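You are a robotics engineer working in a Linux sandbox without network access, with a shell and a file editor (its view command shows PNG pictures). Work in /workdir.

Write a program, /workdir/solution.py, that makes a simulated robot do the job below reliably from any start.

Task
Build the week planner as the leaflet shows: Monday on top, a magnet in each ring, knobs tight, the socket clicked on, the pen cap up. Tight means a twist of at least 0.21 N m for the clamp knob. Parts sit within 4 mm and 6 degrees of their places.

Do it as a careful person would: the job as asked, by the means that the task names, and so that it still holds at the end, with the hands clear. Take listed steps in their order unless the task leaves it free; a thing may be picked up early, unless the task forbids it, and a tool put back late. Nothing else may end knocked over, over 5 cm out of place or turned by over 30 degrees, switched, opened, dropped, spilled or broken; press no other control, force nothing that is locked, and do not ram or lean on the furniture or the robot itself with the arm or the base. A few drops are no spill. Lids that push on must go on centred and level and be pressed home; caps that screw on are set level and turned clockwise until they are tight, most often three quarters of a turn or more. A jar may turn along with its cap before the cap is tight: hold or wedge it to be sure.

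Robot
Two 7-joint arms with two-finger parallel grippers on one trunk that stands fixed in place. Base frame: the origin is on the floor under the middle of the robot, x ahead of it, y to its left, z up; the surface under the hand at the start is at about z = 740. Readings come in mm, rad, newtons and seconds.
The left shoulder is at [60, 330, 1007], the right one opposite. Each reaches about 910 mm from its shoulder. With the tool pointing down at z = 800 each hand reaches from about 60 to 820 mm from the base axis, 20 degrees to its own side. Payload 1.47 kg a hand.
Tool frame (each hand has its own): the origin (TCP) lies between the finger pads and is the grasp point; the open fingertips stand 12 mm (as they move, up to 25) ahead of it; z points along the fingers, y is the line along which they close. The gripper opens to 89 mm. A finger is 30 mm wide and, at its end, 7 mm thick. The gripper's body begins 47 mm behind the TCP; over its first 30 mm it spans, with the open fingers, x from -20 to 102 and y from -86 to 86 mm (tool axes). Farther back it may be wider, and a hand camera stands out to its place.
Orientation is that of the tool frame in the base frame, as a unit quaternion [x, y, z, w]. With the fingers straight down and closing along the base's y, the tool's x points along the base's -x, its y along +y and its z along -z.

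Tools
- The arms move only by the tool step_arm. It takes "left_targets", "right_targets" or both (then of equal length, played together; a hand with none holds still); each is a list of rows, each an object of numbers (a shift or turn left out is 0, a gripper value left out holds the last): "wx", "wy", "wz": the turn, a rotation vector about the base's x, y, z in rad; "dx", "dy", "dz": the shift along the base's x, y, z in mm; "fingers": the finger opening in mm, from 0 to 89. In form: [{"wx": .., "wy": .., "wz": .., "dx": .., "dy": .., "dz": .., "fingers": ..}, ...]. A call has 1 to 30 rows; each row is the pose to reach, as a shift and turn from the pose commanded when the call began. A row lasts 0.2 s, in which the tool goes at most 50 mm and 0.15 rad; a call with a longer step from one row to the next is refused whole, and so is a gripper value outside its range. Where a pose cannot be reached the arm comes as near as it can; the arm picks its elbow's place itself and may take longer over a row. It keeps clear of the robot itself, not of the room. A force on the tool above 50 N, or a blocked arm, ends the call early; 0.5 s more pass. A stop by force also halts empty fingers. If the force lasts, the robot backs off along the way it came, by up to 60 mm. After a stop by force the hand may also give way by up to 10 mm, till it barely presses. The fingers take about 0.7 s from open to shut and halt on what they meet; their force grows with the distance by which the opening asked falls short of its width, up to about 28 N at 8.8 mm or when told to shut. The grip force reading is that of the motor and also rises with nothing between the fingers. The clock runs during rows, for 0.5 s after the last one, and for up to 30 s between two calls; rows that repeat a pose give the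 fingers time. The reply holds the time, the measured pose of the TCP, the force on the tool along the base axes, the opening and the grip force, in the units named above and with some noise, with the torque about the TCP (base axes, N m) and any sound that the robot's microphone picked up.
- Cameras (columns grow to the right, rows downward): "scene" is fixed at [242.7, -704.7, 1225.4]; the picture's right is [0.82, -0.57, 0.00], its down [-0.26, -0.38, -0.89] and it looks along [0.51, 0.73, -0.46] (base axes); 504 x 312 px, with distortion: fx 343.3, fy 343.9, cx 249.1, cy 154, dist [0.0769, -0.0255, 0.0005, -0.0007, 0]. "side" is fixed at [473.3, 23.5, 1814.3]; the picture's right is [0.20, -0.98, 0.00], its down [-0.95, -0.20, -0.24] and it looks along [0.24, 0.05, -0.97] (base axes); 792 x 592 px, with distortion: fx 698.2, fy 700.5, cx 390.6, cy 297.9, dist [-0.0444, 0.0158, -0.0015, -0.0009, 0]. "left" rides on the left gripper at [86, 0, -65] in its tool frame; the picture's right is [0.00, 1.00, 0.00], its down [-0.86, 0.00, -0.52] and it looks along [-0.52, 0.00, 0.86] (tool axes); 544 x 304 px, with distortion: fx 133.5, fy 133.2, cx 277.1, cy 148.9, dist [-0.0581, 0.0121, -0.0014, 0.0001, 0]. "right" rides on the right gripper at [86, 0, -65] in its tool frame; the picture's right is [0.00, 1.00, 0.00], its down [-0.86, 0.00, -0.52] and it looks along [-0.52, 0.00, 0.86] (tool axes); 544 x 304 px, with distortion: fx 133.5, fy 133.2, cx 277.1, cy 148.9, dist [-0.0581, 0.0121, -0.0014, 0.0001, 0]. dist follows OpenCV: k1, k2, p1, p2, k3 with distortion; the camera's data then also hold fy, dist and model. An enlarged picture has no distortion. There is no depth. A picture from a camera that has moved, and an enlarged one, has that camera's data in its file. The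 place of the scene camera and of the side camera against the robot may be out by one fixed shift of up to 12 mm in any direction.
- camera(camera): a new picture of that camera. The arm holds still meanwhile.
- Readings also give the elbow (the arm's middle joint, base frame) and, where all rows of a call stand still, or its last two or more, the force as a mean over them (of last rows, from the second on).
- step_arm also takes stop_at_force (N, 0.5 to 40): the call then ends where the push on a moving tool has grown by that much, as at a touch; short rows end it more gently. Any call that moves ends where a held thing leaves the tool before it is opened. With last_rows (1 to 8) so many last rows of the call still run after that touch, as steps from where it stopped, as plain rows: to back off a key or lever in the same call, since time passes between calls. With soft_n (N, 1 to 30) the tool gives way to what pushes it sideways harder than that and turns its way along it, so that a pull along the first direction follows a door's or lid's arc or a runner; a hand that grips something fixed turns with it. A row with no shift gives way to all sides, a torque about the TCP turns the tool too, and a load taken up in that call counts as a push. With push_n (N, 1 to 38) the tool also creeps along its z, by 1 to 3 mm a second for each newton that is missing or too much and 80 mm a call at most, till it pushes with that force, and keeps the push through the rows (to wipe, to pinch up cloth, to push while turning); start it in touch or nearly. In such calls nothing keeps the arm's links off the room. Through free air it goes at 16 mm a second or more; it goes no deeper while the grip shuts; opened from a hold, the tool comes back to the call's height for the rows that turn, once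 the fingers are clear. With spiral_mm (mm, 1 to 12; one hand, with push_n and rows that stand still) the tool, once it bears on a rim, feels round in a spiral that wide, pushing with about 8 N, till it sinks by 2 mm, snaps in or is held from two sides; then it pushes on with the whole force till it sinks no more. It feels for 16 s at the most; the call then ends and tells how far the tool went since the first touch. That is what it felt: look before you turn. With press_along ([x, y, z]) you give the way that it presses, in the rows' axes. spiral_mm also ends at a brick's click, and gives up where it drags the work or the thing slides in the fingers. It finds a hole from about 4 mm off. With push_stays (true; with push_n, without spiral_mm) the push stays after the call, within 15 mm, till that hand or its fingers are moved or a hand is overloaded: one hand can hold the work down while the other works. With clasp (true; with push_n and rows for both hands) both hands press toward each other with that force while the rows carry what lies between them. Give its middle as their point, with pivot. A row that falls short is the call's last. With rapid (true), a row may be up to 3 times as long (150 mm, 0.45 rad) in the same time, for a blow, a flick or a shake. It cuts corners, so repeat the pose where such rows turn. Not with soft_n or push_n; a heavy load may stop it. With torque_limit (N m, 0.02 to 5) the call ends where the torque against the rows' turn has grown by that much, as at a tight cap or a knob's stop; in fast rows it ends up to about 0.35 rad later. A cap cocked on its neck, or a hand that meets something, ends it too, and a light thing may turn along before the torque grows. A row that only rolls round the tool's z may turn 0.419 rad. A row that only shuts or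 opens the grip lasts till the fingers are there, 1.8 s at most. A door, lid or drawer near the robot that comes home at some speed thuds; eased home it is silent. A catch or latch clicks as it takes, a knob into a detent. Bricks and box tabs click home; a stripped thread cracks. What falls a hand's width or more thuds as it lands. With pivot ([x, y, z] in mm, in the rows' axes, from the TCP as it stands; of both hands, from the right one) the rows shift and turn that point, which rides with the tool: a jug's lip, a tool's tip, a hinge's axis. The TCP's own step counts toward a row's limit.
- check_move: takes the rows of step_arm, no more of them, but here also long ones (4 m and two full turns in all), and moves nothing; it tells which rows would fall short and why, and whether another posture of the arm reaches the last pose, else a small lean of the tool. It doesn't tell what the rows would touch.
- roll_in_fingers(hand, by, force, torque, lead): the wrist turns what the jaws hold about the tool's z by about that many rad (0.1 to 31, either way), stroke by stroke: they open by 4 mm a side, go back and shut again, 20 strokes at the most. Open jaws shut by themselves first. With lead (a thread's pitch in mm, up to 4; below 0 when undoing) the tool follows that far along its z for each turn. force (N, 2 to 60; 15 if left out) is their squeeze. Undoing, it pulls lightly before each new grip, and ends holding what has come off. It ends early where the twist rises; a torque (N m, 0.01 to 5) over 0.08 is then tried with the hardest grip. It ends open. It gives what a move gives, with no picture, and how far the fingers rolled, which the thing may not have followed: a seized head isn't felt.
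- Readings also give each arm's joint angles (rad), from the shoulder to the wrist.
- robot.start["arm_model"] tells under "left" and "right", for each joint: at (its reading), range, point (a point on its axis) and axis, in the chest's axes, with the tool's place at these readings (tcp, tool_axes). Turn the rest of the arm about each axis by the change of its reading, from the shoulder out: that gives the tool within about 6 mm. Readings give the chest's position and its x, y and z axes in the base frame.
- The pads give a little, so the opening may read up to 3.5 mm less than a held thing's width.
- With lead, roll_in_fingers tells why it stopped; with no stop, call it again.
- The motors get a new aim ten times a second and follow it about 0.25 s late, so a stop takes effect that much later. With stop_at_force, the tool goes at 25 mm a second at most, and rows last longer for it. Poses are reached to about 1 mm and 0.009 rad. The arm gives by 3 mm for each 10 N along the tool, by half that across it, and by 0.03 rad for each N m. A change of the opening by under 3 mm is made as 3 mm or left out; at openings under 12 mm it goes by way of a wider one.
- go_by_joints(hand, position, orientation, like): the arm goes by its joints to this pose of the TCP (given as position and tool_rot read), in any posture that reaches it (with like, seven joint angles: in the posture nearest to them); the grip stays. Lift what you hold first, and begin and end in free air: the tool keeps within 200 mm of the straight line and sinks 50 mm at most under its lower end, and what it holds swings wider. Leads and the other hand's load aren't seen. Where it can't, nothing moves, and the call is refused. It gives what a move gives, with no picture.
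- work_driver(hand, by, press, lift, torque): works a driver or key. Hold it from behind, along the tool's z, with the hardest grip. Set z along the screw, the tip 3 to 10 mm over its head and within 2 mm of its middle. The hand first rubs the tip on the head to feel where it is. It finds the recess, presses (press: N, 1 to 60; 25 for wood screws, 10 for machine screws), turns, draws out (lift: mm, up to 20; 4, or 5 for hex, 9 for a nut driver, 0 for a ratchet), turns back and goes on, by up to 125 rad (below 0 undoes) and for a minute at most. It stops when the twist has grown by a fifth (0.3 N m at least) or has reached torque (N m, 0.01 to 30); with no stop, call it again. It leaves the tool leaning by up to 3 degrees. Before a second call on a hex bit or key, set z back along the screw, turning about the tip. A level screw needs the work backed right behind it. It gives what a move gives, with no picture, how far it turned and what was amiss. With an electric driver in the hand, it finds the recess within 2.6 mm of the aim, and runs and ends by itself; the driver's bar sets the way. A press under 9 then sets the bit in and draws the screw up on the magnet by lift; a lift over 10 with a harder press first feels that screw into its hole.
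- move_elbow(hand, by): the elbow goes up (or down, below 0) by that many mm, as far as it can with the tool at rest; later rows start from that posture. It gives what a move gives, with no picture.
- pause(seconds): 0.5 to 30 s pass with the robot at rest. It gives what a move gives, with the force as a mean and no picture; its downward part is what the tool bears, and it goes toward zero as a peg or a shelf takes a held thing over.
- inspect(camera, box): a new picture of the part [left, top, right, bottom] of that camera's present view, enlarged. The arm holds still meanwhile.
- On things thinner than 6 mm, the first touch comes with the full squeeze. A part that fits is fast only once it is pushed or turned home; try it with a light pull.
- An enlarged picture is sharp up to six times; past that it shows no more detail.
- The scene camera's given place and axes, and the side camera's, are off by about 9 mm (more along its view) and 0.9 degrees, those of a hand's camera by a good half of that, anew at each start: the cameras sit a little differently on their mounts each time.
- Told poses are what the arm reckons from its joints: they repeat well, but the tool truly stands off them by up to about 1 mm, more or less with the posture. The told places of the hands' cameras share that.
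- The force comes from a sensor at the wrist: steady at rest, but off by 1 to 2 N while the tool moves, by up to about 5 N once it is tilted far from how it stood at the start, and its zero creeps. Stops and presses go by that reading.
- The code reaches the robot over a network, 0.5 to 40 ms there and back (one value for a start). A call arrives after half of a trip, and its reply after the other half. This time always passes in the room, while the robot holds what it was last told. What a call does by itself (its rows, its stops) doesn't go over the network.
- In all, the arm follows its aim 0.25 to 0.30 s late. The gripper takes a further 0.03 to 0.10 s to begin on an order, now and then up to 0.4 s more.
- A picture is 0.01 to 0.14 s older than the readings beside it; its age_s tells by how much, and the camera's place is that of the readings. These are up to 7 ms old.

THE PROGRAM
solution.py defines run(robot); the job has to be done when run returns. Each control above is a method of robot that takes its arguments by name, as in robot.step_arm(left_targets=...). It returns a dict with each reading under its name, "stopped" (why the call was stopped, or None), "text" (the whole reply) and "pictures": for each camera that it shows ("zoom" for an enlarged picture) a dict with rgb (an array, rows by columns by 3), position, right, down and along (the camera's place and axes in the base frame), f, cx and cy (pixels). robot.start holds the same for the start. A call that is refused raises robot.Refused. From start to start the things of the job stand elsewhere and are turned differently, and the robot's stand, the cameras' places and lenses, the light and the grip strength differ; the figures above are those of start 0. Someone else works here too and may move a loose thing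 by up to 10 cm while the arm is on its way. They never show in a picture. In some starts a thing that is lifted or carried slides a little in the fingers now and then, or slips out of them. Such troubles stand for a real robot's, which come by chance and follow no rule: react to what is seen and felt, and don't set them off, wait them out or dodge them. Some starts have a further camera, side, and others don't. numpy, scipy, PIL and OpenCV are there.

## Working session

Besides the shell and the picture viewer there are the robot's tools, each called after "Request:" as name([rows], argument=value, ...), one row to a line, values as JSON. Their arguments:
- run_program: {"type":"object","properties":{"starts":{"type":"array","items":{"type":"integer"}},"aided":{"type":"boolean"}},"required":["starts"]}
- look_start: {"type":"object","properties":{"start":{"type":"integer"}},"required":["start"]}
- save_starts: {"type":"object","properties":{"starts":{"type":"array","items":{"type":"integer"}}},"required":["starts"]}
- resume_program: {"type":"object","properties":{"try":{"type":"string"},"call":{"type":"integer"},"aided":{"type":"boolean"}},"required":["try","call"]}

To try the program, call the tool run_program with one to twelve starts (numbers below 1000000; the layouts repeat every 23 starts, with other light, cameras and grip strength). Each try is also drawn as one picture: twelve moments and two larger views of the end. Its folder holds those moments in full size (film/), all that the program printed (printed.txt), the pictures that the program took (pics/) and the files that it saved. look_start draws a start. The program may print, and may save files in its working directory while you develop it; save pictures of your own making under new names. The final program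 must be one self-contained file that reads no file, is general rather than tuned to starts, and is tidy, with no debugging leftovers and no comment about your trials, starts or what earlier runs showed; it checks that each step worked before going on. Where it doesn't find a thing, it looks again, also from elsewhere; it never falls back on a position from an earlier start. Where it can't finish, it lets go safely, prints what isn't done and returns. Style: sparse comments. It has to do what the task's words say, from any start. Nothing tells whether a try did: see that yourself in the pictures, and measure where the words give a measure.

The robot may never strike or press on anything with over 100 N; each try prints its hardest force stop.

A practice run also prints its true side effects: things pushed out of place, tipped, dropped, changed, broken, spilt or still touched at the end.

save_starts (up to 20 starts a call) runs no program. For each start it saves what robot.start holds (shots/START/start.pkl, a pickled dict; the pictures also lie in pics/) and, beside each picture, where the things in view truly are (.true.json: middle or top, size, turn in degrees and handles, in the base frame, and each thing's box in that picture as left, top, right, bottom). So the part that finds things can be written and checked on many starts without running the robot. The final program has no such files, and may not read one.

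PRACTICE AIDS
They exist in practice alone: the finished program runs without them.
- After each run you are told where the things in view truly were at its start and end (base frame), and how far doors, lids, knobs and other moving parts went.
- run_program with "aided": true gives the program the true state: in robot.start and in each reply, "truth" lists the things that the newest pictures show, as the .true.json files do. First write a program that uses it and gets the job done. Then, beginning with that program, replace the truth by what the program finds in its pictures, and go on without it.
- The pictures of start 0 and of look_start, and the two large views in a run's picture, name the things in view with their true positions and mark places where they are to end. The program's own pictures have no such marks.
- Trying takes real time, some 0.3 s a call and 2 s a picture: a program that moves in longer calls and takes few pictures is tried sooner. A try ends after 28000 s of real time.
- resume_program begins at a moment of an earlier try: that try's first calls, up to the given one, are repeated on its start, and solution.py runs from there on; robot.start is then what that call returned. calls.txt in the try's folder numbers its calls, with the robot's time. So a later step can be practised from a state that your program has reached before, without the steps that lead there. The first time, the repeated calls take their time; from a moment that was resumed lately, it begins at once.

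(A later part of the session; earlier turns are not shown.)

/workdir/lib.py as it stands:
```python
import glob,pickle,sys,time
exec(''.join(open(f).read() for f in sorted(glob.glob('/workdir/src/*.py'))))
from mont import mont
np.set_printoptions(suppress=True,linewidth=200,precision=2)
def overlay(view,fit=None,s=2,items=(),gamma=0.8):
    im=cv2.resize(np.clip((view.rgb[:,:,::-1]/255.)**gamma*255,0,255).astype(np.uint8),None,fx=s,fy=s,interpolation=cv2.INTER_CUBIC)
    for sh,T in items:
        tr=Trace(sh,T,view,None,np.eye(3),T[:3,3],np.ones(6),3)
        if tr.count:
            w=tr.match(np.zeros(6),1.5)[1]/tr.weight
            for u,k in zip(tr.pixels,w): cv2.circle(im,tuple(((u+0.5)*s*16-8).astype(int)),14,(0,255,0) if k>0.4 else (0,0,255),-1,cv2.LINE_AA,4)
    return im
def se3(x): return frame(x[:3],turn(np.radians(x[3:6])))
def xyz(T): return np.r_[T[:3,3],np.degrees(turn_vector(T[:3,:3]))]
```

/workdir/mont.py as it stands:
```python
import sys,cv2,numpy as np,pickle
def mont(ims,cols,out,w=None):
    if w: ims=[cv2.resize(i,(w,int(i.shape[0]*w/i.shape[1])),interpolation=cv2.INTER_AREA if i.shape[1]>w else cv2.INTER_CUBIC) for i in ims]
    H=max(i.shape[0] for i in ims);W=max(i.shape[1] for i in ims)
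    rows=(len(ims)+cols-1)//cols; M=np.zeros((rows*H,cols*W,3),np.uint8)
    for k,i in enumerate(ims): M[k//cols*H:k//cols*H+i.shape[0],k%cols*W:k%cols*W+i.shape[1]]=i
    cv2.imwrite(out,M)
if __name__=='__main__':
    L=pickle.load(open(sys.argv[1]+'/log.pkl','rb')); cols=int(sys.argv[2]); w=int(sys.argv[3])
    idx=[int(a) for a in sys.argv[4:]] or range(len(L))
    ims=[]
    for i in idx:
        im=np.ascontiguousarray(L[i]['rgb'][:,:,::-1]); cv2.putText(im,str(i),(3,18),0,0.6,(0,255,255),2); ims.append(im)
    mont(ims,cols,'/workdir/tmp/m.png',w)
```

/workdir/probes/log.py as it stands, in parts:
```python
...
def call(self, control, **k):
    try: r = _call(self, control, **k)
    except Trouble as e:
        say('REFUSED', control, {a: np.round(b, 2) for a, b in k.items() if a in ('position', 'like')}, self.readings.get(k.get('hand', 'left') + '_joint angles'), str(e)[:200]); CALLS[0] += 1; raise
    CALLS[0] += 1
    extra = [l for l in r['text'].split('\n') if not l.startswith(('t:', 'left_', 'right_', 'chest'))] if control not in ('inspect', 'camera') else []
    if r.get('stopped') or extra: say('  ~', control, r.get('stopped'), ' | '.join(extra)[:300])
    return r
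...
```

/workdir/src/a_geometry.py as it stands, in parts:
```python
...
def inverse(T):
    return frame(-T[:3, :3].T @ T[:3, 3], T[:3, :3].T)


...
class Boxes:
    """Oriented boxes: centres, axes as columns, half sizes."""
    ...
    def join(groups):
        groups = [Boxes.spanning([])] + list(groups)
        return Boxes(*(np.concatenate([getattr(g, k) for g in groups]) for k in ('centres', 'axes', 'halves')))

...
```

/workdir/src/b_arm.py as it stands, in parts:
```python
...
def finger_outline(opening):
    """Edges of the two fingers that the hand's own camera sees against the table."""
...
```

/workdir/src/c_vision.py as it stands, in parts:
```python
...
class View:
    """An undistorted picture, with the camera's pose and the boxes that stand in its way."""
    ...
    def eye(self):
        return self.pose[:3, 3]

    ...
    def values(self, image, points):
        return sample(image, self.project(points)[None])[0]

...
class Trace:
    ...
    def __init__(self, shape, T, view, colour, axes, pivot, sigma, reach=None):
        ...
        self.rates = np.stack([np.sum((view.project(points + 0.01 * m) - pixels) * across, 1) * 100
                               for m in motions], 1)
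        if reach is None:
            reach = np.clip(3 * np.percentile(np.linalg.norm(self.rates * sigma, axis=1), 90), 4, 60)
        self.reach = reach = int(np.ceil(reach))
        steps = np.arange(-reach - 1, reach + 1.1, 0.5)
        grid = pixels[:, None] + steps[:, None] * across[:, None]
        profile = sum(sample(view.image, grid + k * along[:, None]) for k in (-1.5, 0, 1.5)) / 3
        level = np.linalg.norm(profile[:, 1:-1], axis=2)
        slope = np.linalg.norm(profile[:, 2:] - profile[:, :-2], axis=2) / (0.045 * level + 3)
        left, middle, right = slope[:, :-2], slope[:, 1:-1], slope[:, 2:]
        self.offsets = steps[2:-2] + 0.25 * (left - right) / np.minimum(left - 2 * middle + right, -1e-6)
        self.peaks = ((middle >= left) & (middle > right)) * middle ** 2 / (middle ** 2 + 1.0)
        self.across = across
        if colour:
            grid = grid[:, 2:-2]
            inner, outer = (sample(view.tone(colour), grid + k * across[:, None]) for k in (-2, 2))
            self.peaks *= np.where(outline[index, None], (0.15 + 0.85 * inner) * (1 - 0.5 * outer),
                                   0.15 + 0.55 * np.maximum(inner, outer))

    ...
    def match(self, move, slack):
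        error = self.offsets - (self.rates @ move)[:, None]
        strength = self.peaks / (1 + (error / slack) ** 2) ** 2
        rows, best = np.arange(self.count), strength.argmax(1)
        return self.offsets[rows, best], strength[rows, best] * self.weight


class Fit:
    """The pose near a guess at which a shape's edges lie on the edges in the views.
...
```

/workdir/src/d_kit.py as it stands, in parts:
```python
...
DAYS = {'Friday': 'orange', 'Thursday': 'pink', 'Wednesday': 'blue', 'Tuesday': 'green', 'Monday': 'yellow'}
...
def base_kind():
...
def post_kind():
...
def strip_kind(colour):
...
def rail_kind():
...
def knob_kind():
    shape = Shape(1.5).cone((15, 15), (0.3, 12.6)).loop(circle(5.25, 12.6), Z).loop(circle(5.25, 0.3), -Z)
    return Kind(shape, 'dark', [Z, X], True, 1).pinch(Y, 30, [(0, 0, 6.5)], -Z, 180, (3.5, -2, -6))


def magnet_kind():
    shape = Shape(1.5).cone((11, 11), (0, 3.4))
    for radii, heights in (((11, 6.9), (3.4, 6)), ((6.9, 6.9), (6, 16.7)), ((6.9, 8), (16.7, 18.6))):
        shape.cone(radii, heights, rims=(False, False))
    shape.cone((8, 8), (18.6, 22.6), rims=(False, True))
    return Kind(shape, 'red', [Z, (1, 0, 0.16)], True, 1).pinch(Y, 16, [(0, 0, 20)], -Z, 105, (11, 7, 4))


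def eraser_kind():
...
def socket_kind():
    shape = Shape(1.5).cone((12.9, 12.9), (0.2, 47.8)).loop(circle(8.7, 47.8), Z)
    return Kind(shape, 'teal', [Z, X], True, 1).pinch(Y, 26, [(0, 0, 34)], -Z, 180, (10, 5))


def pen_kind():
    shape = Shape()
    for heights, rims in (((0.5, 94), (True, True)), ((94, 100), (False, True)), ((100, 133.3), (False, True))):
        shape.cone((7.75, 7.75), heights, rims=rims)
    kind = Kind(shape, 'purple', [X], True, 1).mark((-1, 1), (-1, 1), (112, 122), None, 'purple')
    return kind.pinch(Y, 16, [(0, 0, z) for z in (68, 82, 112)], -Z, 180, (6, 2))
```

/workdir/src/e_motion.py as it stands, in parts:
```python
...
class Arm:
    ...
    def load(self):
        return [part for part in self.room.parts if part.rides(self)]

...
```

```bash
cd /workdir && for s in 0 4 7 8; do cut -c1-900 runs/011_start$s/dev.txt | head -8; done
cat > t10.py <<'EOF'
from lib import *
def views(run):
    out=[]
    for p in pickle.load(open(f'/workdir/runs/{run}/log.pkl','rb')):
        v=View(p,p['pose'],p['white']); v.p=p; v.blockers=Boxes(**p['blockers']); out.append(v)
    return out
def kinds(): return dict(base=base_kind(),post=post_kind(),rail=rail_kind(),knob=knob_kind(),magnet=magnet_kind(),eraser=eraser_kind(),socket=socket_kind(),pen=pen_kind(),**{c:strip_kind(c) for c in DAYS.values()})
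def calib(V):
    mount=V[0].p['mount']; shots=[(finger_outline(v.p['w']),v) for v in V]
    for sigma in ((4, 4, 7, 0.6, 0.6, 0.6), (1, 1, 1.5, 0.4, 0.4, 0.4)):
        for _,v in shots: v.pose=mount; v.blockers=Boxes.join([])
        fit=Fit(shots,np.eye(4),sigma,axes=mount[:3,:3],pivot=mount[:3,3]); mount=inverse(fit.pose)@mount
    for v in V: v.pose=mount
    return mount,fit
if __name__=='__main__':
    L=views('011_start4'); ims=[]
    for i in (0,4,7,10):
        m,f=calib(L[i:i+3]); print(f.score,xyz(inverse(L[0 if i==0 else 4].p['mount'])@m)); ims+=[overlay(v,items=[(finger_outline(v.p['w']),np.eye(4))],s=1,gamma=0.6) for v in L[i:i+3]]
    mont(ims,3,'tmp/m.png',480)
EOF
python3 t10.py
```

```text
[3]   ~ step_arm None left joints allow a turn about the tool's z of: [3.84, -2.793]
[4]   ~ step_arm None left joints allow a turn about the tool's z of: [3.84, -2.793]
[6]   ~ step_arm None left joints allow a turn about the tool's z of: [3.84, -2.793]
[8]   ~ step_arm None left joints allow a turn about the tool's z of: [3.84, -2.793]
[13]   ~ step_arm None right joints allow a turn about the tool's z of: [3.84, -2.967]
[14]   ~ step_arm None right joints allow a turn about the tool's z of: [3.84, -2.967]
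[16]   ~ step_arm None right joints allow a turn about the tool's z of: [3.84, -2.967]
[18]   ~ step_arm None right joints allow a turn about the tool's z of: [3.84, -2.967]
[3]   ~ step_arm None left joints allow a turn about the tool's z of: [3.84, -2.793]
[4]   ~ step_arm None left joints allow a turn about the tool's z of: [3.84, -2.793]
[6]   ~ step_arm None left joints allow a turn about the tool's z of: [3.84, -2.793]
[8]   ~ step_arm None left joints allow a turn about the tool's z of: [3.84, -2.793]
[13]   ~ step_arm None right joints allow a turn about the tool's z of: [2.793, -3.84]
[14]   ~ step_arm None right joints allow a turn about the tool's z of: [2.793, -3.84]
[16]   ~ step_arm None right joints allow a turn about the tool's z of: [2.793, -3.84]
[18]   ~ step_arm None right joints allow a turn about the tool's z of: [2.793, -3.84]
[3]   ~ step_arm None left joints allow a turn about the tool's z of: [3.84, -2.793]
[4]   ~ step_arm None left joints allow a turn about the tool's z of: [3.84, -2.793]
[6]   ~ step_arm None left joints allow a turn about the tool's z of: [3.84, -2.793]
[8]   ~ step_arm None left joints allow a turn about the tool's z of: [3.84, -2.793]
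[13]   ~ step_arm None right joints allow a turn about the tool's z of: [2.793, -3.84]
[14]   ~ step_arm None right joints allow a turn about the tool's z of: [2.793, -3.84]
[16]   ~ step_arm None right joints allow a turn about the tool's z of: [2.793, -3.84]
[18]   ~ step_arm None right joints allow a turn about the tool's z of: [2.793, -3.84]
[3]   ~ step_arm None left joints allow a turn about the tool's z of: [3.84, -2.793]
[4]   ~ step_arm None left joints allow a turn about the tool's z of: [3.84, -2.793]
[6]   ~ step_arm None left joints allow a turn about the tool's z of: [3.84, -2.793]
[8]   ~ step_arm None left joints allow a turn about the tool's z of: [3.84, -2.793]
[13]   ~ step_arm None right joints allow a turn about the tool's z of: [2.967, -3.142]
[14]   ~ step_arm None right joints allow a turn about the tool's z of: [2.967, -3.142]
[16]   ~ step_arm None right joints allow a turn about the tool's z of: [2.967, -3.142]
[18]   ~ step_arm None right joints allow a turn about the tool's z of: [2.967, -3.142]
0.7686924724807688 [ 5.07  5.42 -3.17 -0.31 -0.18 -0.12]
0.6576108085702916 [-4.96 -2.22  4.4   0.55  0.05 -0.14]
0.6922079064429649 [-5.01 -1.71  4.18  0.85  0.08 -0.22]
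0.6759536872014408 [-4.68 -1.11  4.54  1.12 -0.09 -0.26]
```

View /workdir/tmp/m.png

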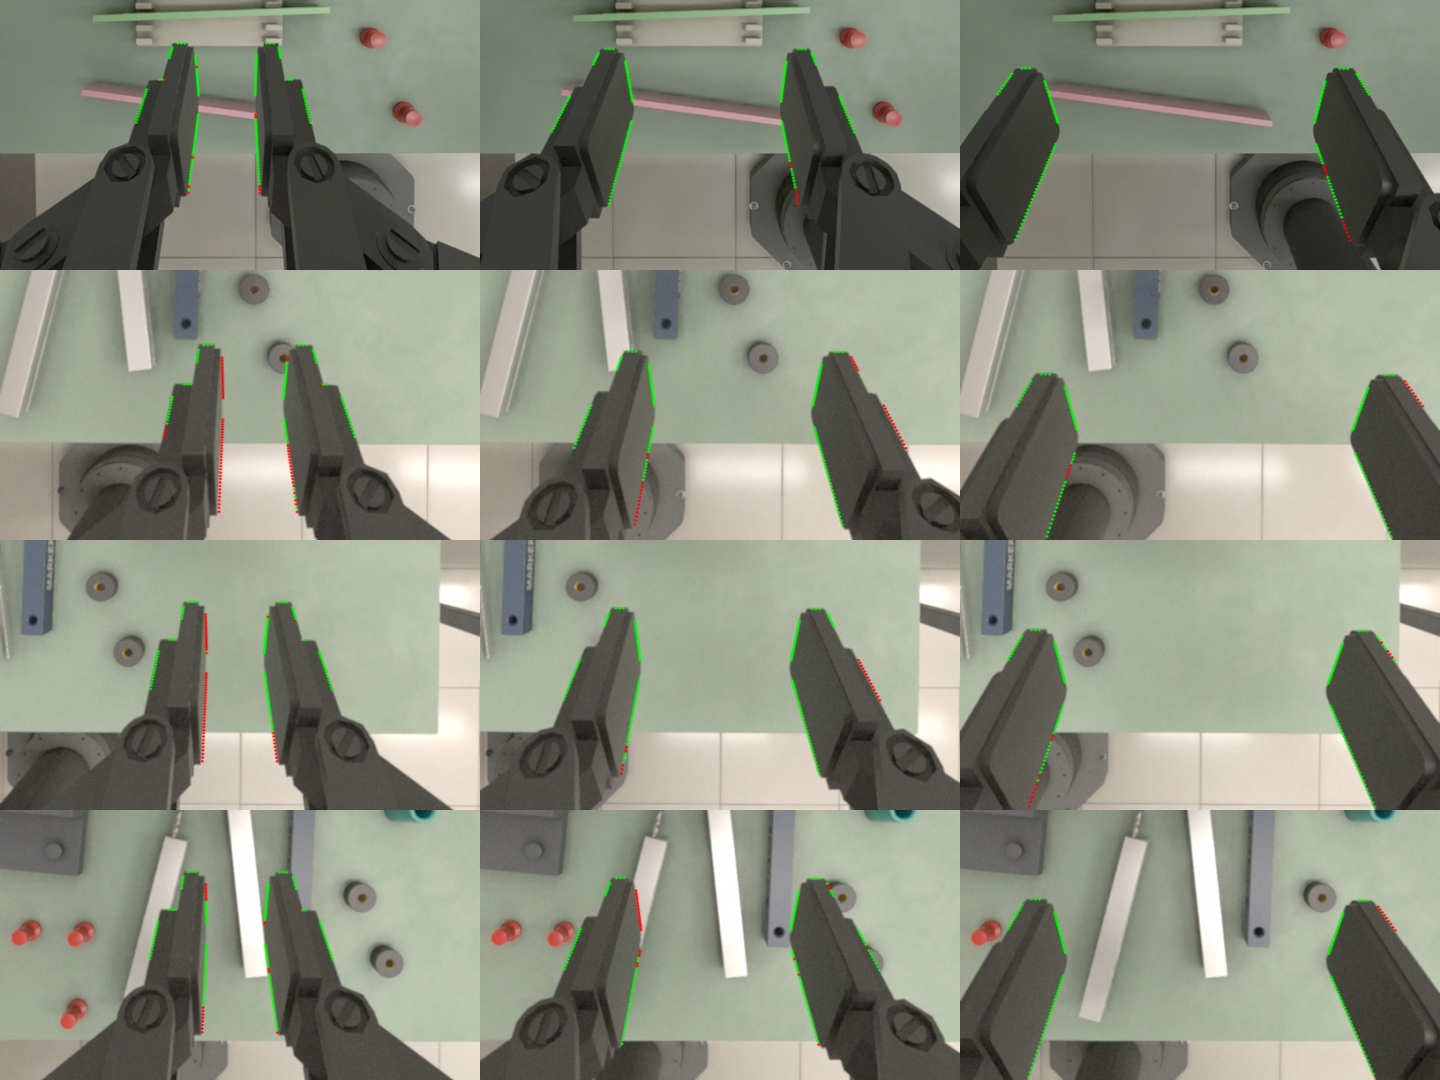

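```bash
cd /workdir && python3 - <<'EOF'
p='/workdir/src/c_vision.py'; s=open(p).read()
s=s.replace('''        level = np.linalg.norm(profile[:, 1:-1], axis=2)
        slope = np.linalg.norm(profile[:, 2:] - profile[:, :-2], axis=2) / (0.045 * level + 3)
''','''        faint = 0.03 * np.linalg.norm(profile[:, 2:-2], axis=2) + 2.5
        slope = np.linalg.norm(profile[:, 2:] - profile[:, :-2], axis=2)
''').replace("(middle ** 2 + 1.0)","(middle ** 2 + faint ** 2)")
open(p,'w').write(s)
p='/workdir/probes/log.py'; s=open(p).read()
s=s.replace("('t:', 'left_', 'right_', 'chest')","('t:', 'left_', 'right_', 'chest', 'left joints', 'right joints')")
open(p,'w').write(s)
EOF
cat > t11.py <<'EOF'
from t10 import *
for g in (1,2.2):
  for run,ii in (('011_start4',(0,4,7,10)),('011_start0',(0,4)),('011_start7',(0,4)),('011_start8',(0,4))):
    L=views(run)
    for i in ii:
        for v in L[i:i+3]:
            v.p['mount']=L[0 if i==0 else 4].p['mount']; v.image=cv2.GaussianBlur(((v.rgb/255.)**g*255).astype(np.float32),(0,0),0.6)
        m,f=calib(L[i:i+3]); r=np.concatenate([t.match(np.zeros(6),1.5)[0] for t in f.traces])
        print(g,run,i,round(f.score,2),xyz(inverse(L[0 if i==0 else 4].p['mount'])@m),np.median(r).round(2),np.median(abs(r)).round(2))
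EOF
python3 t11.py;  for s in 0 7 8; do grep -v "joints allow" runs/011_start$s/dev.txt | cut -c1-700; done
```

```text
1 011_start4 0 0.79 [ 5.07  5.22 -3.23 -0.47 -0.16 -0.06] 0.02 0.26
1 011_start4 4 0.72 [-4.7  -2.15  4.11  0.58 -0.07 -0.22] -0.06 0.3
1 011_start4 7 0.77 [-5.24 -1.84  4.04  0.73  0.16 -0.36] -0.04 0.21
1 011_start4 10 0.77 [-5.27 -2.5   5.32  0.28  0.29 -0.26] -0.27 0.44
1 011_start0 0 0.93 [ 0.    0.78  5.12 -0.12  0.8   0.13] 0.04 0.12
1 011_start0 4 0.92 [ 0.13 -2.86  6.03 -0.18 -0.17  0.45] 0.05 0.12
1 011_start7 0 0.89 [ 1.75  3.63  1.7  -0.12  0.11 -0.05] 0.06 0.2
1 011_start7 4 0.83 [-1.63 -2.34 -1.82 -0.33  0.39  0.15] -0.05 0.2
1 011_start8 0 0.84 [-1.2   0.9  -6.05 -0.24  0.67 -0.39] -0.03 0.24
1 011_start8 4 0.85 [-0.24  0.87  9.18 -0.3   0.34 -0.02] 0.11 0.27
2.2 011_start4 0 0.73 [ 4.87  5.56 -3.4  -0.33 -0.07 -0.01] 0.13 0.35
2.2 011_start4 4 0.72 [-4.68 -2.    4.01  0.57 -0.1  -0.35] 0.1 0.36
2.2 011_start4 7 0.77 [-4.5  -2.21  3.98  0.47 -0.16 -0.28] 0.1 0.35
2.2 011_start4 10 0.79 [-5.39 -3.59  5.79 -0.46  0.31 -0.34] -0.09 0.39
2.2 011_start0 0 0.87 [ 0.03  0.46  5.21 -0.34  0.79  0.15] 0.09 0.13
2.2 011_start0 4 0.87 [ 0.02 -2.92  6.04 -0.24 -0.13  0.4 ] 0.11 0.15
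2.2 011_start7 0 0.85 [ 1.75  3.19  1.84 -0.41  0.11 -0.05] 0.11 0.23
2.2 011_start7 4 0.78 [-1.52 -2.13 -2.01 -0.32  0.33  0.03] 0.1 0.22
2.2 011_start8 0 0.75 [-1.03  0.16 -5.88 -0.69  0.61 -0.34] 0.17 0.3
2.2 011_start8 4 0.79 [-0.33  0.82  9.21 -0.39  0.38 -0.07] 0.18 0.35
[32] identify [8, 9, 10, 11, 12, 13] 13.7 base [700  78 760]; head rail [ 658 -277  749]; post [ 660 -220  749]; post [ 731 -129  749]; Friday strip [718 357 755]; Thursday strip [538 369 756]; Wednesday strip [759 366 757]; Tuesday strip [610 346 762]; Monday strip [667 372 755]; pen [828 320 747]; socket [ 783 -340  763]; magnet [588  62 752]; magnet [558 -27 751]; magnet [532  47 753]; magnet [585 123 752]; magnet [550 206 753]; eraser [ 916 -342  750]; knob [ 635 -383  746]; knob [ 566 -368  746]
[32] CHECKPOINT survey 32 t 27.7 real 33
[32] 484.0 {'leaflet': (array([1077.49,   -8.3 ,  780.  ]), array([153., 216.,  40.])), 'rack': (array([679. , 356. , 748.5]), array([84. , 77. ,  8.5]))}
[33] identify [8, 9, 10, 11, 12, 13] 10.3 base MISSING; head rail [ 667 -283  749]; post [ 697 -227  754]; post MISSING; Friday strip [729 360 757]; Thursday strip [553 382 755]; Wednesday strip [786 340 744]; Tuesday strip [575 353 744]; Monday strip [674 336 748]; pen [826 320 749]; socket [ 717 -361  763]; magnet [533  47 753]; magnet [532  96 753]; magnet [536 -95 752]; magnet [562 147 751]; magnet [558  -8 754]; eraser [ 880 -278  753]; knob [ 604 -353  746]; knob [ 539 -368  746]
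[56] identify [8, 9, 10, 11, 12, 13, 14, 15, 16, 17, 18, 19, 20, 21] 12.0 base MISSING; head rail [ 667 -283  751]; post [ 697 -227  754]; post MISSING; Friday strip [729 360 759]; Thursday strip [553 373 755]; Wednesday strip [786 340 744]; Tuesday strip [573 353 744]; Monday strip [672 333 757]; pen [826 321 748]; socket [ 717 -361  762]; magnet [532  47 750]; magnet [531  94 750]; magnet [535 -96 752]; magnet [559 146 751]; magnet [556  -9 751]; eraser [ 883 -276  750]; knob [ 605 -352  747]; knob [ 542 -367  746]
[56] CHECKPOINT survey 56 t 60.0 real 60
[56] 484.0 {'leaflet': (array([1111.13,  -58.31,  780.  ]), array([153.  , 218.52,  40.  ])), 'rack': (array([680. , 356. , 748.5]), array([77. , 85. ,  8.5]))}
[32] identify [8, 9, 10, 11, 12, 13] 11.3 base MISSING; head rail [ 675 -271  750]; post [ 702 -216  754]; post [ 622 -153  751]; Friday strip [720 357 755]; Thursday strip [558 355 757]; Wednesday strip [862 355 757]; Tuesday strip MISSING; Monday strip [645 359 756]; pen [827 320 754]; socket [ 727 -361  763]; magnet [537  17 753]; magnet [540 -40 752]; magnet [545 141 751]; magnet [558  71 752]; magnet [598 131 752]; eraser [ 871 -357  750]; knob [ 548 -338  746]; knob [ 651 -326  747]
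[55] identify [8, 9, 10, 11, 12, 13, 14, 15, 16, 17, 18, 19, 20, 21] 12.2 base MISSING; head rail [ 675 -271  750]; post [ 703 -215  751]; post [ 622 -153  751]; Friday strip [718 355 761]; Thursday strip [559 356 758]; Wednesday strip [861 355 759]; Tuesday strip [521 285 751]; Monday strip [646 355 756]; pen [828 320 752]; socket [ 727 -361  764]; magnet [537  17 754]; magnet [541 -40 753]; magnet [546 140 753]; magnet [558  70 753]; magnet [598 131 752]; eraser [ 870 -357  750]; knob [ 549 -338  749]; knob [ 651 -325  747]
[55] CHECKPOINT survey 55 t 60.8 real 61
[55] 484.0 {'leaflet': (array([992.88, -19.8 , 780.  ]), array([153.  , 216.19,  40.  ])), 'rack': (array([682. , 355. , 748.5]), array([87. , 78. ,  8.5]))}
```

```bash
cd /workdir && ls && wc -l src/*.py probes/log.py lib.py
```

```text
build.sh
core0.py
core1.py
dev.py
dims.py
fitbase.py
fitbase2.py
fitfinger.py
kin.py
lib.py
mont.py
pics
probes
runs
shots
solution.py
src
start0
t1.py
t10.py
t11.py
t2.py
t3.py
t4.py
t5.py
t6.py
t7.py
t8.py
t9.py
tmp
  187 src/a_geometry.py
  149 src/b_arm.py
  185 src/c_vision.py
  165 src/d_kit.py
  234 src/e_motion.py
  107 src/f_survey.py
  111 src/g_plan.py
  182 src/h_handling.py
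   19 src/i_job.py
   85 probes/log.py
   14 lib.py
 1438 total
```

```bash
cd /workdir && cat src/a_geometry.py src/b_arm.py
```

```text
"""Builds the week planner with two arms, guided by the hand cameras and the wrist force sensors."""
import itertools

import cv2
import numpy as np
from scipy.ndimage import maximum_filter1d
from scipy.spatial.transform import Rotation

TABLE = 740.0
MARGIN = 22.0
JOINT_WEIGHTS = np.array([1, 1, 0.8, 0.8, 0.55, 0.6, 0.35])

# ---------------------------------------------------------------- geometry

X, Y, Z = np.eye(3)


def unit(v):
    return v / np.maximum(np.linalg.norm(v, axis=-1, keepdims=True), 1e-9)


def turn(vector):
    return cv2.Rodrigues(np.asarray(vector, float))[0]


def turn_vector(R):
    return Rotation.from_matrix(R).as_rotvec()


def about(axis, degrees):
    return turn(np.asarray(axis, float) * np.radians(degrees))


def frame(position=(0, 0, 0), R=np.eye(3)):
    T = np.eye(4)
    T[:3, :3], T[:3, 3] = R, position
    return T


def inverse(T):
    return frame(-T[:3, :3].T @ T[:3, 3], T[:3, :3].T)


def placed(T, points):
    return np.asarray(points, float) @ T[:3, :3].T + T[:3, 3]


def shifted(T, offset):
    return frame(T[:3, 3] + offset, T[:3, :3])


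def turned(T, R, pivot):
    return frame(pivot + R @ (T[:3, 3] - pivot), R @ T[:3, :3])


def gap(A, B):
    """Distance in mm and angle in degrees between two poses."""
    cosine = np.clip((np.sum(A[:3, :3] * B[:3, :3]) - 1) / 2, -1, 1)
    return np.linalg.norm(A[:3, 3] - B[:3, 3]), np.degrees(np.arccos(cosine))


def heading(v):
    return np.degrees(np.arctan2(v[1], v[0]))


def tool_axes(yaw, pitch):
    """Fingers down and the camera toward yaw, then the fingers raised toward yaw by pitch."""
    return about(Z, yaw) @ about(Y, -pitch) @ np.diag([1.0, -1, -1])


class Shape:
    """Convex solids, and sample points on the edges that a camera can see of them."""

    def __init__(self, spacing=2.0):
        self.spacing, self.rows, self.solids, self.hulls = spacing, [], [], []

    def line(self, a, b, n1, n2, smooth=False):
        a, b = np.asarray(a, float), np.asarray(b, float)
        length = np.linalg.norm(b - a)
        count = max(1, int(length / self.spacing))
        for s in (np.arange(count) + 0.5) / count:
            self.rows.append(np.r_[a + s * (b - a), (b - a) / length, n1, n2, smooth])
        return self

    def loop(self, points, normal):
        for a, b in zip(points, np.roll(points, -1, 0)):
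            self.line(a, b, normal, normal)
        return self

    def solid(self, low, high, smooth=False, rims=(True, True)):
        sides = unit(np.cross(np.roll(low, -1, 0) - low, high - low))
        up = unit(np.cross(low[1] - low[0], low[2] - low[1]))
        for i in range(len(low)):
            self.line(low[i], high[i], sides[i - 1], sides[i], smooth)
            for ring, cap, shown in zip((low, high), (-up, up), rims):
                self.line(ring[i - 1], ring[i], sides[i - 1], cap, not shown)
        normals = np.vstack([sides, -up, up])
        self.solids.append((normals, np.sum(normals * np.vstack([low, low[0], high[0]]), 1)))
        self.hulls.append(np.vstack([low, high]))
        return self

    def box(self, x, y, z):
        return self.solid(rectangle(x, y, z[0]), rectangle(x, y, z[1]))

    def cone(self, r, z, centre=(0, 0), rims=(True, True)):
        return self.solid(circle(r[0], z[0], centre), circle(r[1], z[1], centre), True, rims)

    def done(self):
        rows = np.array(self.rows)
        self.points, self.tangents, self.n1, self.n2 = np.split(rows[:, :12], 4, 1)
        self.smooth = rows[:, 12] > 0
        self.corners = np.vstack(self.hulls or [self.points])
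        self.low, self.high = self.corners.min(0), self.corners.max(0)
        self.middle = (self.low + self.high) / 2
        self.boxes = Boxes.spanning([np.c_[hull.min(0), hull.max(0)] for hull in self.hulls])
        return self


def rectangle(x, y, z):
    return np.array([(x[0], y[0], z), (x[1], y[0], z), (x[1], y[1], z), (x[0], y[1], z)], float)


def circle(radius, z, centre=(0, 0), count=32):
    a = np.arange(count) * 2 * np.pi / count
    return np.c_[centre[0] + radius * np.cos(a), centre[1] + radius * np.sin(a), np.full(count, z)]


def hidden(points, eye, solids, margin):
    """Which points have one of the convex solids, grown by margin, between them and the eye."""
    result = np.zeros(len(points), bool)
    for normals, offsets in solids:
        room, rate = offsets + margin - points @ normals.T, (eye - points) @ normals.T
        t = room / np.where(np.abs(rate) < 1e-9, 1e-9, rate)
        enter, leave = np.where(rate <= -1e-9, t, 0).max(1), np.where(rate > -1e-9, t, 1).min(1)
        result |= np.maximum(enter, 0) < np.minimum(leave, 1)
    return result


class Boxes:
    """Oriented boxes: centres, axes as columns, half sizes."""

    def __init__(self, centres, axes, halves):
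        self.centres, self.axes, self.halves = centres, axes, halves

    @staticmethod
    def spanning(limits):
        limits = np.array(limits, float).reshape(-1, 3, 2)
        return Boxes(limits.mean(2), np.tile(np.eye(3), (len(limits), 1, 1)), np.ptp(limits, axis=2) / 2)

    @staticmethod
    def join(groups):
        groups = [Boxes.spanning([])] + list(groups)
        return Boxes(*(np.concatenate([getattr(g, k) for g in groups]) for k in ('centres', 'axes', 'halves')))

    def at(self, T):
        return Boxes(placed(T, self.centres), T[:3, :3] @ self.axes, self.halves)

    def only(self, chosen):
        return Boxes(self.centres[chosen], self.axes[chosen], self.halves[chosen])

    def local(self, points):
        return (points[None] - self.centres[:, None]) @ self.axes

    def distances(self, points):
        """From each box (rows) to each point (columns)."""
        return np.linalg.norm(np.maximum(np.abs(self.local(points)) - self.halves[:, None], 0), axis=2)

    def clearance(self, other, enough=30.0):
        """Smallest gap between the two sets by separating axes; below zero where they overlap."""
        near = other.distances(self.centres) - np.linalg.norm(self.halves, axis=1) < enough
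        j, i = np.nonzero(near)
        if not len(i):
            return enough
        A, B = self.axes[i].transpose(0, 2, 1), other.axes[j].transpose(0, 2, 1)
        axes = unit(np.concatenate([A, B, np.cross(A[:, :, None], B[:, None]).reshape(-1, 9, 3)], 1))
        apart = np.abs(axes @ (self.centres[i] - other.centres[j])[..., None])
        extent = (np.abs(axes @ self.axes[i]) @ self.halves[i][..., None]
                  + np.abs(axes @ other.axes[j]) @ other.halves[j][..., None])
        gaps = np.where(np.abs(axes).sum(2) > 0.5, (apart - extent)[..., 0], -np.inf)
        return min(enough, gaps.max(1).min())

    def hide(self, points, eye, margin):
        start, size = self.local(points), self.halves[:, None] + margin
        ray = self.local(eye[None]) - start
        ray = np.where(np.abs(ray) < 1e-9, 1e-9, ray)
        a, b = (-size - start) / ray, (size - start) / ray
        return (np.maximum(np.minimum(a, b).max(2), 0) < np.minimum(np.maximum(a, b).min(2), 1)).any(0)


# ---------------------------------------------------------------- the arms

class Trouble(Exception):
    """A step did not go as planned."""


def finger_advance(opening):
    return np.sqrt(55 ** 2 - (opening / 2 - 9) ** 2) - 42.04


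def fingertip(opening):
    return 11.5 + finger_advance(opening)


def gripper_boxes(opening):
    a, tip = opening / 2, fingertip(opening)
    finger = np.array([[(-16, 16), (a, a + 7), (tip - 42, tip)],
                       [(-8.5, 8.5), (a + 7, a + 14.5), (tip - 45, tip - 8)],
                       [(-14.5, 14.5), (min(a + 3, 14), a + 18), (-47, min(tip - 38, -36 if a > 25 else 0))],
                       [(-7, 7), (a + 14, a + 32), (-60, tip - 42)],
                       [(-7, 7), (a + 14, 57 + 0.34 * opening), (-85, tip - 54)]])
    body = [[(-24, 24), (-53, 53), (-80, -45)], [(-36, 36), (-53, 53), (-150, -80)],
            [(-59, -30), (-25, 25), (-120, -78)], [(70, 111), (-16, 16), (-100, -58)],
            [(36, 80), (-7, 7), (-125, -85)]]
    return Boxes.spanning(np.concatenate([finger, finger * [[1], [-1], [1]], body]))


def finger_outline(opening):
    """Edges of the two fingers that the hand's own camera sees against the table."""
    lines = [((15.91, 6.9, -2 if opening > 70 else 1), (15.91, 6.9, 7.5), X, Y),
             ((15.18, 2.6, 10.21), (15.18, 6.2, 10.21), X, Z), ((-10, 0, 10.54), (10, 0, 10.54), -Y, Z),
             ((-14.53, 0, -25), (-14.53, 0, 6), -Y, -X)]
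    if opening < 70:
        lines.append(((8.07, 13.79, -18), (8.07, 13.79, -4), X, Y))
    if opening < 30:
        lines.append(((5.51, 9, 2.82), (5.51, 12, 2.82), X, Z))
    shape, offset = Shape(1.0), np.array([0, opening / 2, finger_advance(opening)])
    for (a, b, n1, n2), mirror in itertools.product(lines, ([1, 1, 1], [1, -1, 1])):
        shape.line((a + offset) * mirror, (b + offset) * mirror, n1 * mirror, n2 * mirror)
    return shape.done()


def spin(axis, angles):
    """Rotation matrices about one axis, for an array of angles."""
    K, angles = np.cross(np.eye(3), axis), np.asarray(angles)[..., None, None]
    return np.eye(3) + np.sin(angles) * K + (1 - np.cos(angles)) * (K @ K)


class Chain:
    """Kinematics of one arm, kept as it stands with all joints at zero."""

    def __init__(self, model, chest):
        self.points, self.axes = placed(chest, model['point']), unit(np.array(model['axis'])) @ chest[:3, :3].T
        self.tool = chest @ frame(model['tcp'], Rotation.from_matrix(np.array(model['tool_axes']).T).as_matrix())
        self.tool, self.points, self.axes = (v[0] for v in self.forward(-np.array(model['at']))[:3])
        self.limits = np.array(model['range']) + [0.1, -0.1]
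        self.limits[5] = np.clip(self.limits[5], -1.45, 2.3)
        shoulder, elbow, wrist = self.points[[1, 3, 5]]
        flange = placed(self.tool, [0, 0, -150])
        self.balls = [(2, (shoulder + elbow) / 2, 70), (3, elbow, 70), (3, wrist - [-30, 0, 260], 65),
                      (4, wrist - [0, 0, 170], 62), (4, wrist - [0, 0, 85], 68), (4, wrist, 72),
                      (5, flange - [0, 0, 95], 62), (5, flange - [0, 0, 35], 50)]

    def forward(self, q):
        """For rows of joint angles: tool poses, joint points, joint axes and the links' motions."""
        q = np.atleast_2d(q)
        G, links = np.tile(np.eye(4), (len(q), 1, 1)), []
        for point, axis, angles in zip(self.points, self.axes, q.T):
            step = np.tile(np.eye(4), (len(q), 1, 1))
            step[:, :3, :3] = spin(axis, angles)
            step[:, :3, 3] = point - step[:, :3, :3] @ point
            G = G @ step
            links.append(G)
        links = np.stack(links, 1)
        points = np.einsum('njab,jb->nja', links[..., :3, :3], self.points) + links[..., :3, 3]
        return G @ self.tool, points, np.einsum('njab,jb->nja', links[..., :3, :3], self.axes), links

    def jacobians(self, q):
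        T, points, axes, _ = self.forward(q)
        return T, np.concatenate([np.cross(axes, T[:, None, :3, 3] - points) / 300, axes], 2).transpose(0, 2, 1)

    def agility(self, q):
        return np.linalg.svd(self.jacobians(q)[1], compute_uv=False)[:, -1]

    def spheres(self, links):
        centres = [links[:, i, :3, :3] @ centre + links[:, i, :3, 3] for i, centre, _ in self.balls]
        return np.stack(centres, 1), np.array([radius for _, _, radius in self.balls])

    def postures(self, T):
        """All postures that give this tool pose, in closed form over a range of the last joint."""
        signs = np.sign(self.axes @ (Y + Z))
        shoulder, elbow, wrist = self.points[[1, 3, 5]]
        last = np.linspace(*self.limits[6], 120)
        G = T @ inverse(self.tool)
        R6 = G[:3, :3] @ spin(self.axes[6], -last)
        span = placed(G, self.points[6]) + R6 @ (wrist - self.points[6]) - shoulder
        upper, fore = elbow - shoulder, wrist - elbow
        a, b = np.linalg.norm(upper), np.linalg.norm(fore)
        bend = (np.sum(span ** 2, 1) - a * a - b * b) / (2 * a * b)
        q4 = np.arccos(np.clip(bend, -1, 1)) + np.arctan2(upper[0], upper[2]) - np.arctan2(fore[0], fore[2])
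        R4 = spin(Y, q4)
        u, u0, hinge = unit(span), unit(upper + R4 @ fore), R6[:, :, 1]
        lead, tilt = np.sum(R4[:, :, 2] * u0, 1), np.sum(hinge * u, 1)
        m0, e = unit(R4[:, :, 2] - lead[:, None] * u0), unit(hinge - tilt[:, None] * u)
        swivel = -lead * tilt / np.sqrt(np.maximum((1 - lead ** 2) * (1 - tilt ** 2), 1e-12))
        found = []
        for side, fold in itertools.product((1, -1), repeat=2):
            m = swivel[:, None] * e + side * np.sqrt(np.maximum(1 - swivel ** 2, 0))[:, None] * np.cross(u, e)
            R3 = np.stack([u, m, np.cross(u, m)], 2) @ np.stack([u0, m0, np.cross(u0, m0)], 1)
            M = (R3 @ R4).transpose(0, 2, 1) @ R6
            q = np.c_[np.arctan2(fold * R3[:, 1, 2], fold * R3[:, 0, 2]), fold * np.arccos(np.clip(R3[:, 2, 2], -1, 1)),
                      np.arctan2(fold * R3[:, 2, 1], -fold * R3[:, 2, 0]), q4, np.arctan2(-M[:, 0, 1], M[:, 1, 1]),
                      np.arctan2(-M[:, 2, 0], M[:, 2, 2]), last * signs[6]] * signs
            q[:, 5] = (q[:, 5] + 2) % (2 * np.pi) - 2
            found.append(q[(np.abs(bend) < 1) & (np.abs(swivel) < 1) & (self.margins(q) > 0)])
        return np.vstack(found)

    def margins(self, q):
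        return np.minimum(q - self.limits[:, 0], self.limits[:, 1] - q).min(-1)

    def follow(self, q, poses):
        """Where rows of postures get to when the tool runs through the poses; and whether they manage."""
        q, good, trail = np.array(q), np.ones(len(q), bool), []
        for goal in poses:
            for _ in range(3):
                T, J = self.jacobians(q)
                error = np.c_[(goal[:3, 3] - T[:, :3, 3]) / 300,
                              turn_vector(goal[:3, :3] @ T[:, :3, :3].transpose(0, 2, 1))]
                Jt = J.transpose(0, 2, 1)
                q = q + (Jt @ np.linalg.solve(J @ Jt + 2e-4 * np.eye(6), error[..., None]))[..., 0]
            good &= (np.linalg.norm(error, axis=1) < 0.004) & (self.margins(q) > -0.03)
            trail.append(q)
        return np.stack(trail, 1), good

    def discomfort(self, q):
        elbow = self.forward(q)[1][:, 3] - self.points[1]
        inward = -elbow[:, 1] * np.sign(self.points[1, 1])
        return (0.25 / (self.agility(q) + 0.01) + 0.15 / (self.margins(q).clip(0) + 0.08)
                + (np.maximum(120 - elbow[:, 2], 0) / 120) ** 2 + (np.maximum(inward - 60, 0) / 110) ** 2
                + 0.3 * np.maximum(np.abs(q[:, 0]) - 1.2, 0) + 0.3 * np.maximum(np.abs(q[:, 2]) - 1.5, 0))


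def between(A, B, step=25.0, degrees=6.0):
    """Evenly spaced poses on the straight way from A, ending with B."""
    shift, twist = B[:3, 3] - A[:3, 3], turn_vector(B[:3, :3] @ A[:3, :3].T)
    count = int(np.ceil(max(np.linalg.norm(shift) / step, np.degrees(np.linalg.norm(twist)) / degrees, 1e-6)))
    return [frame(A[:3, 3] + s * shift, turn(s * twist) @ A[:3, :3]) for s in np.arange(1, count + 1) / count]
```

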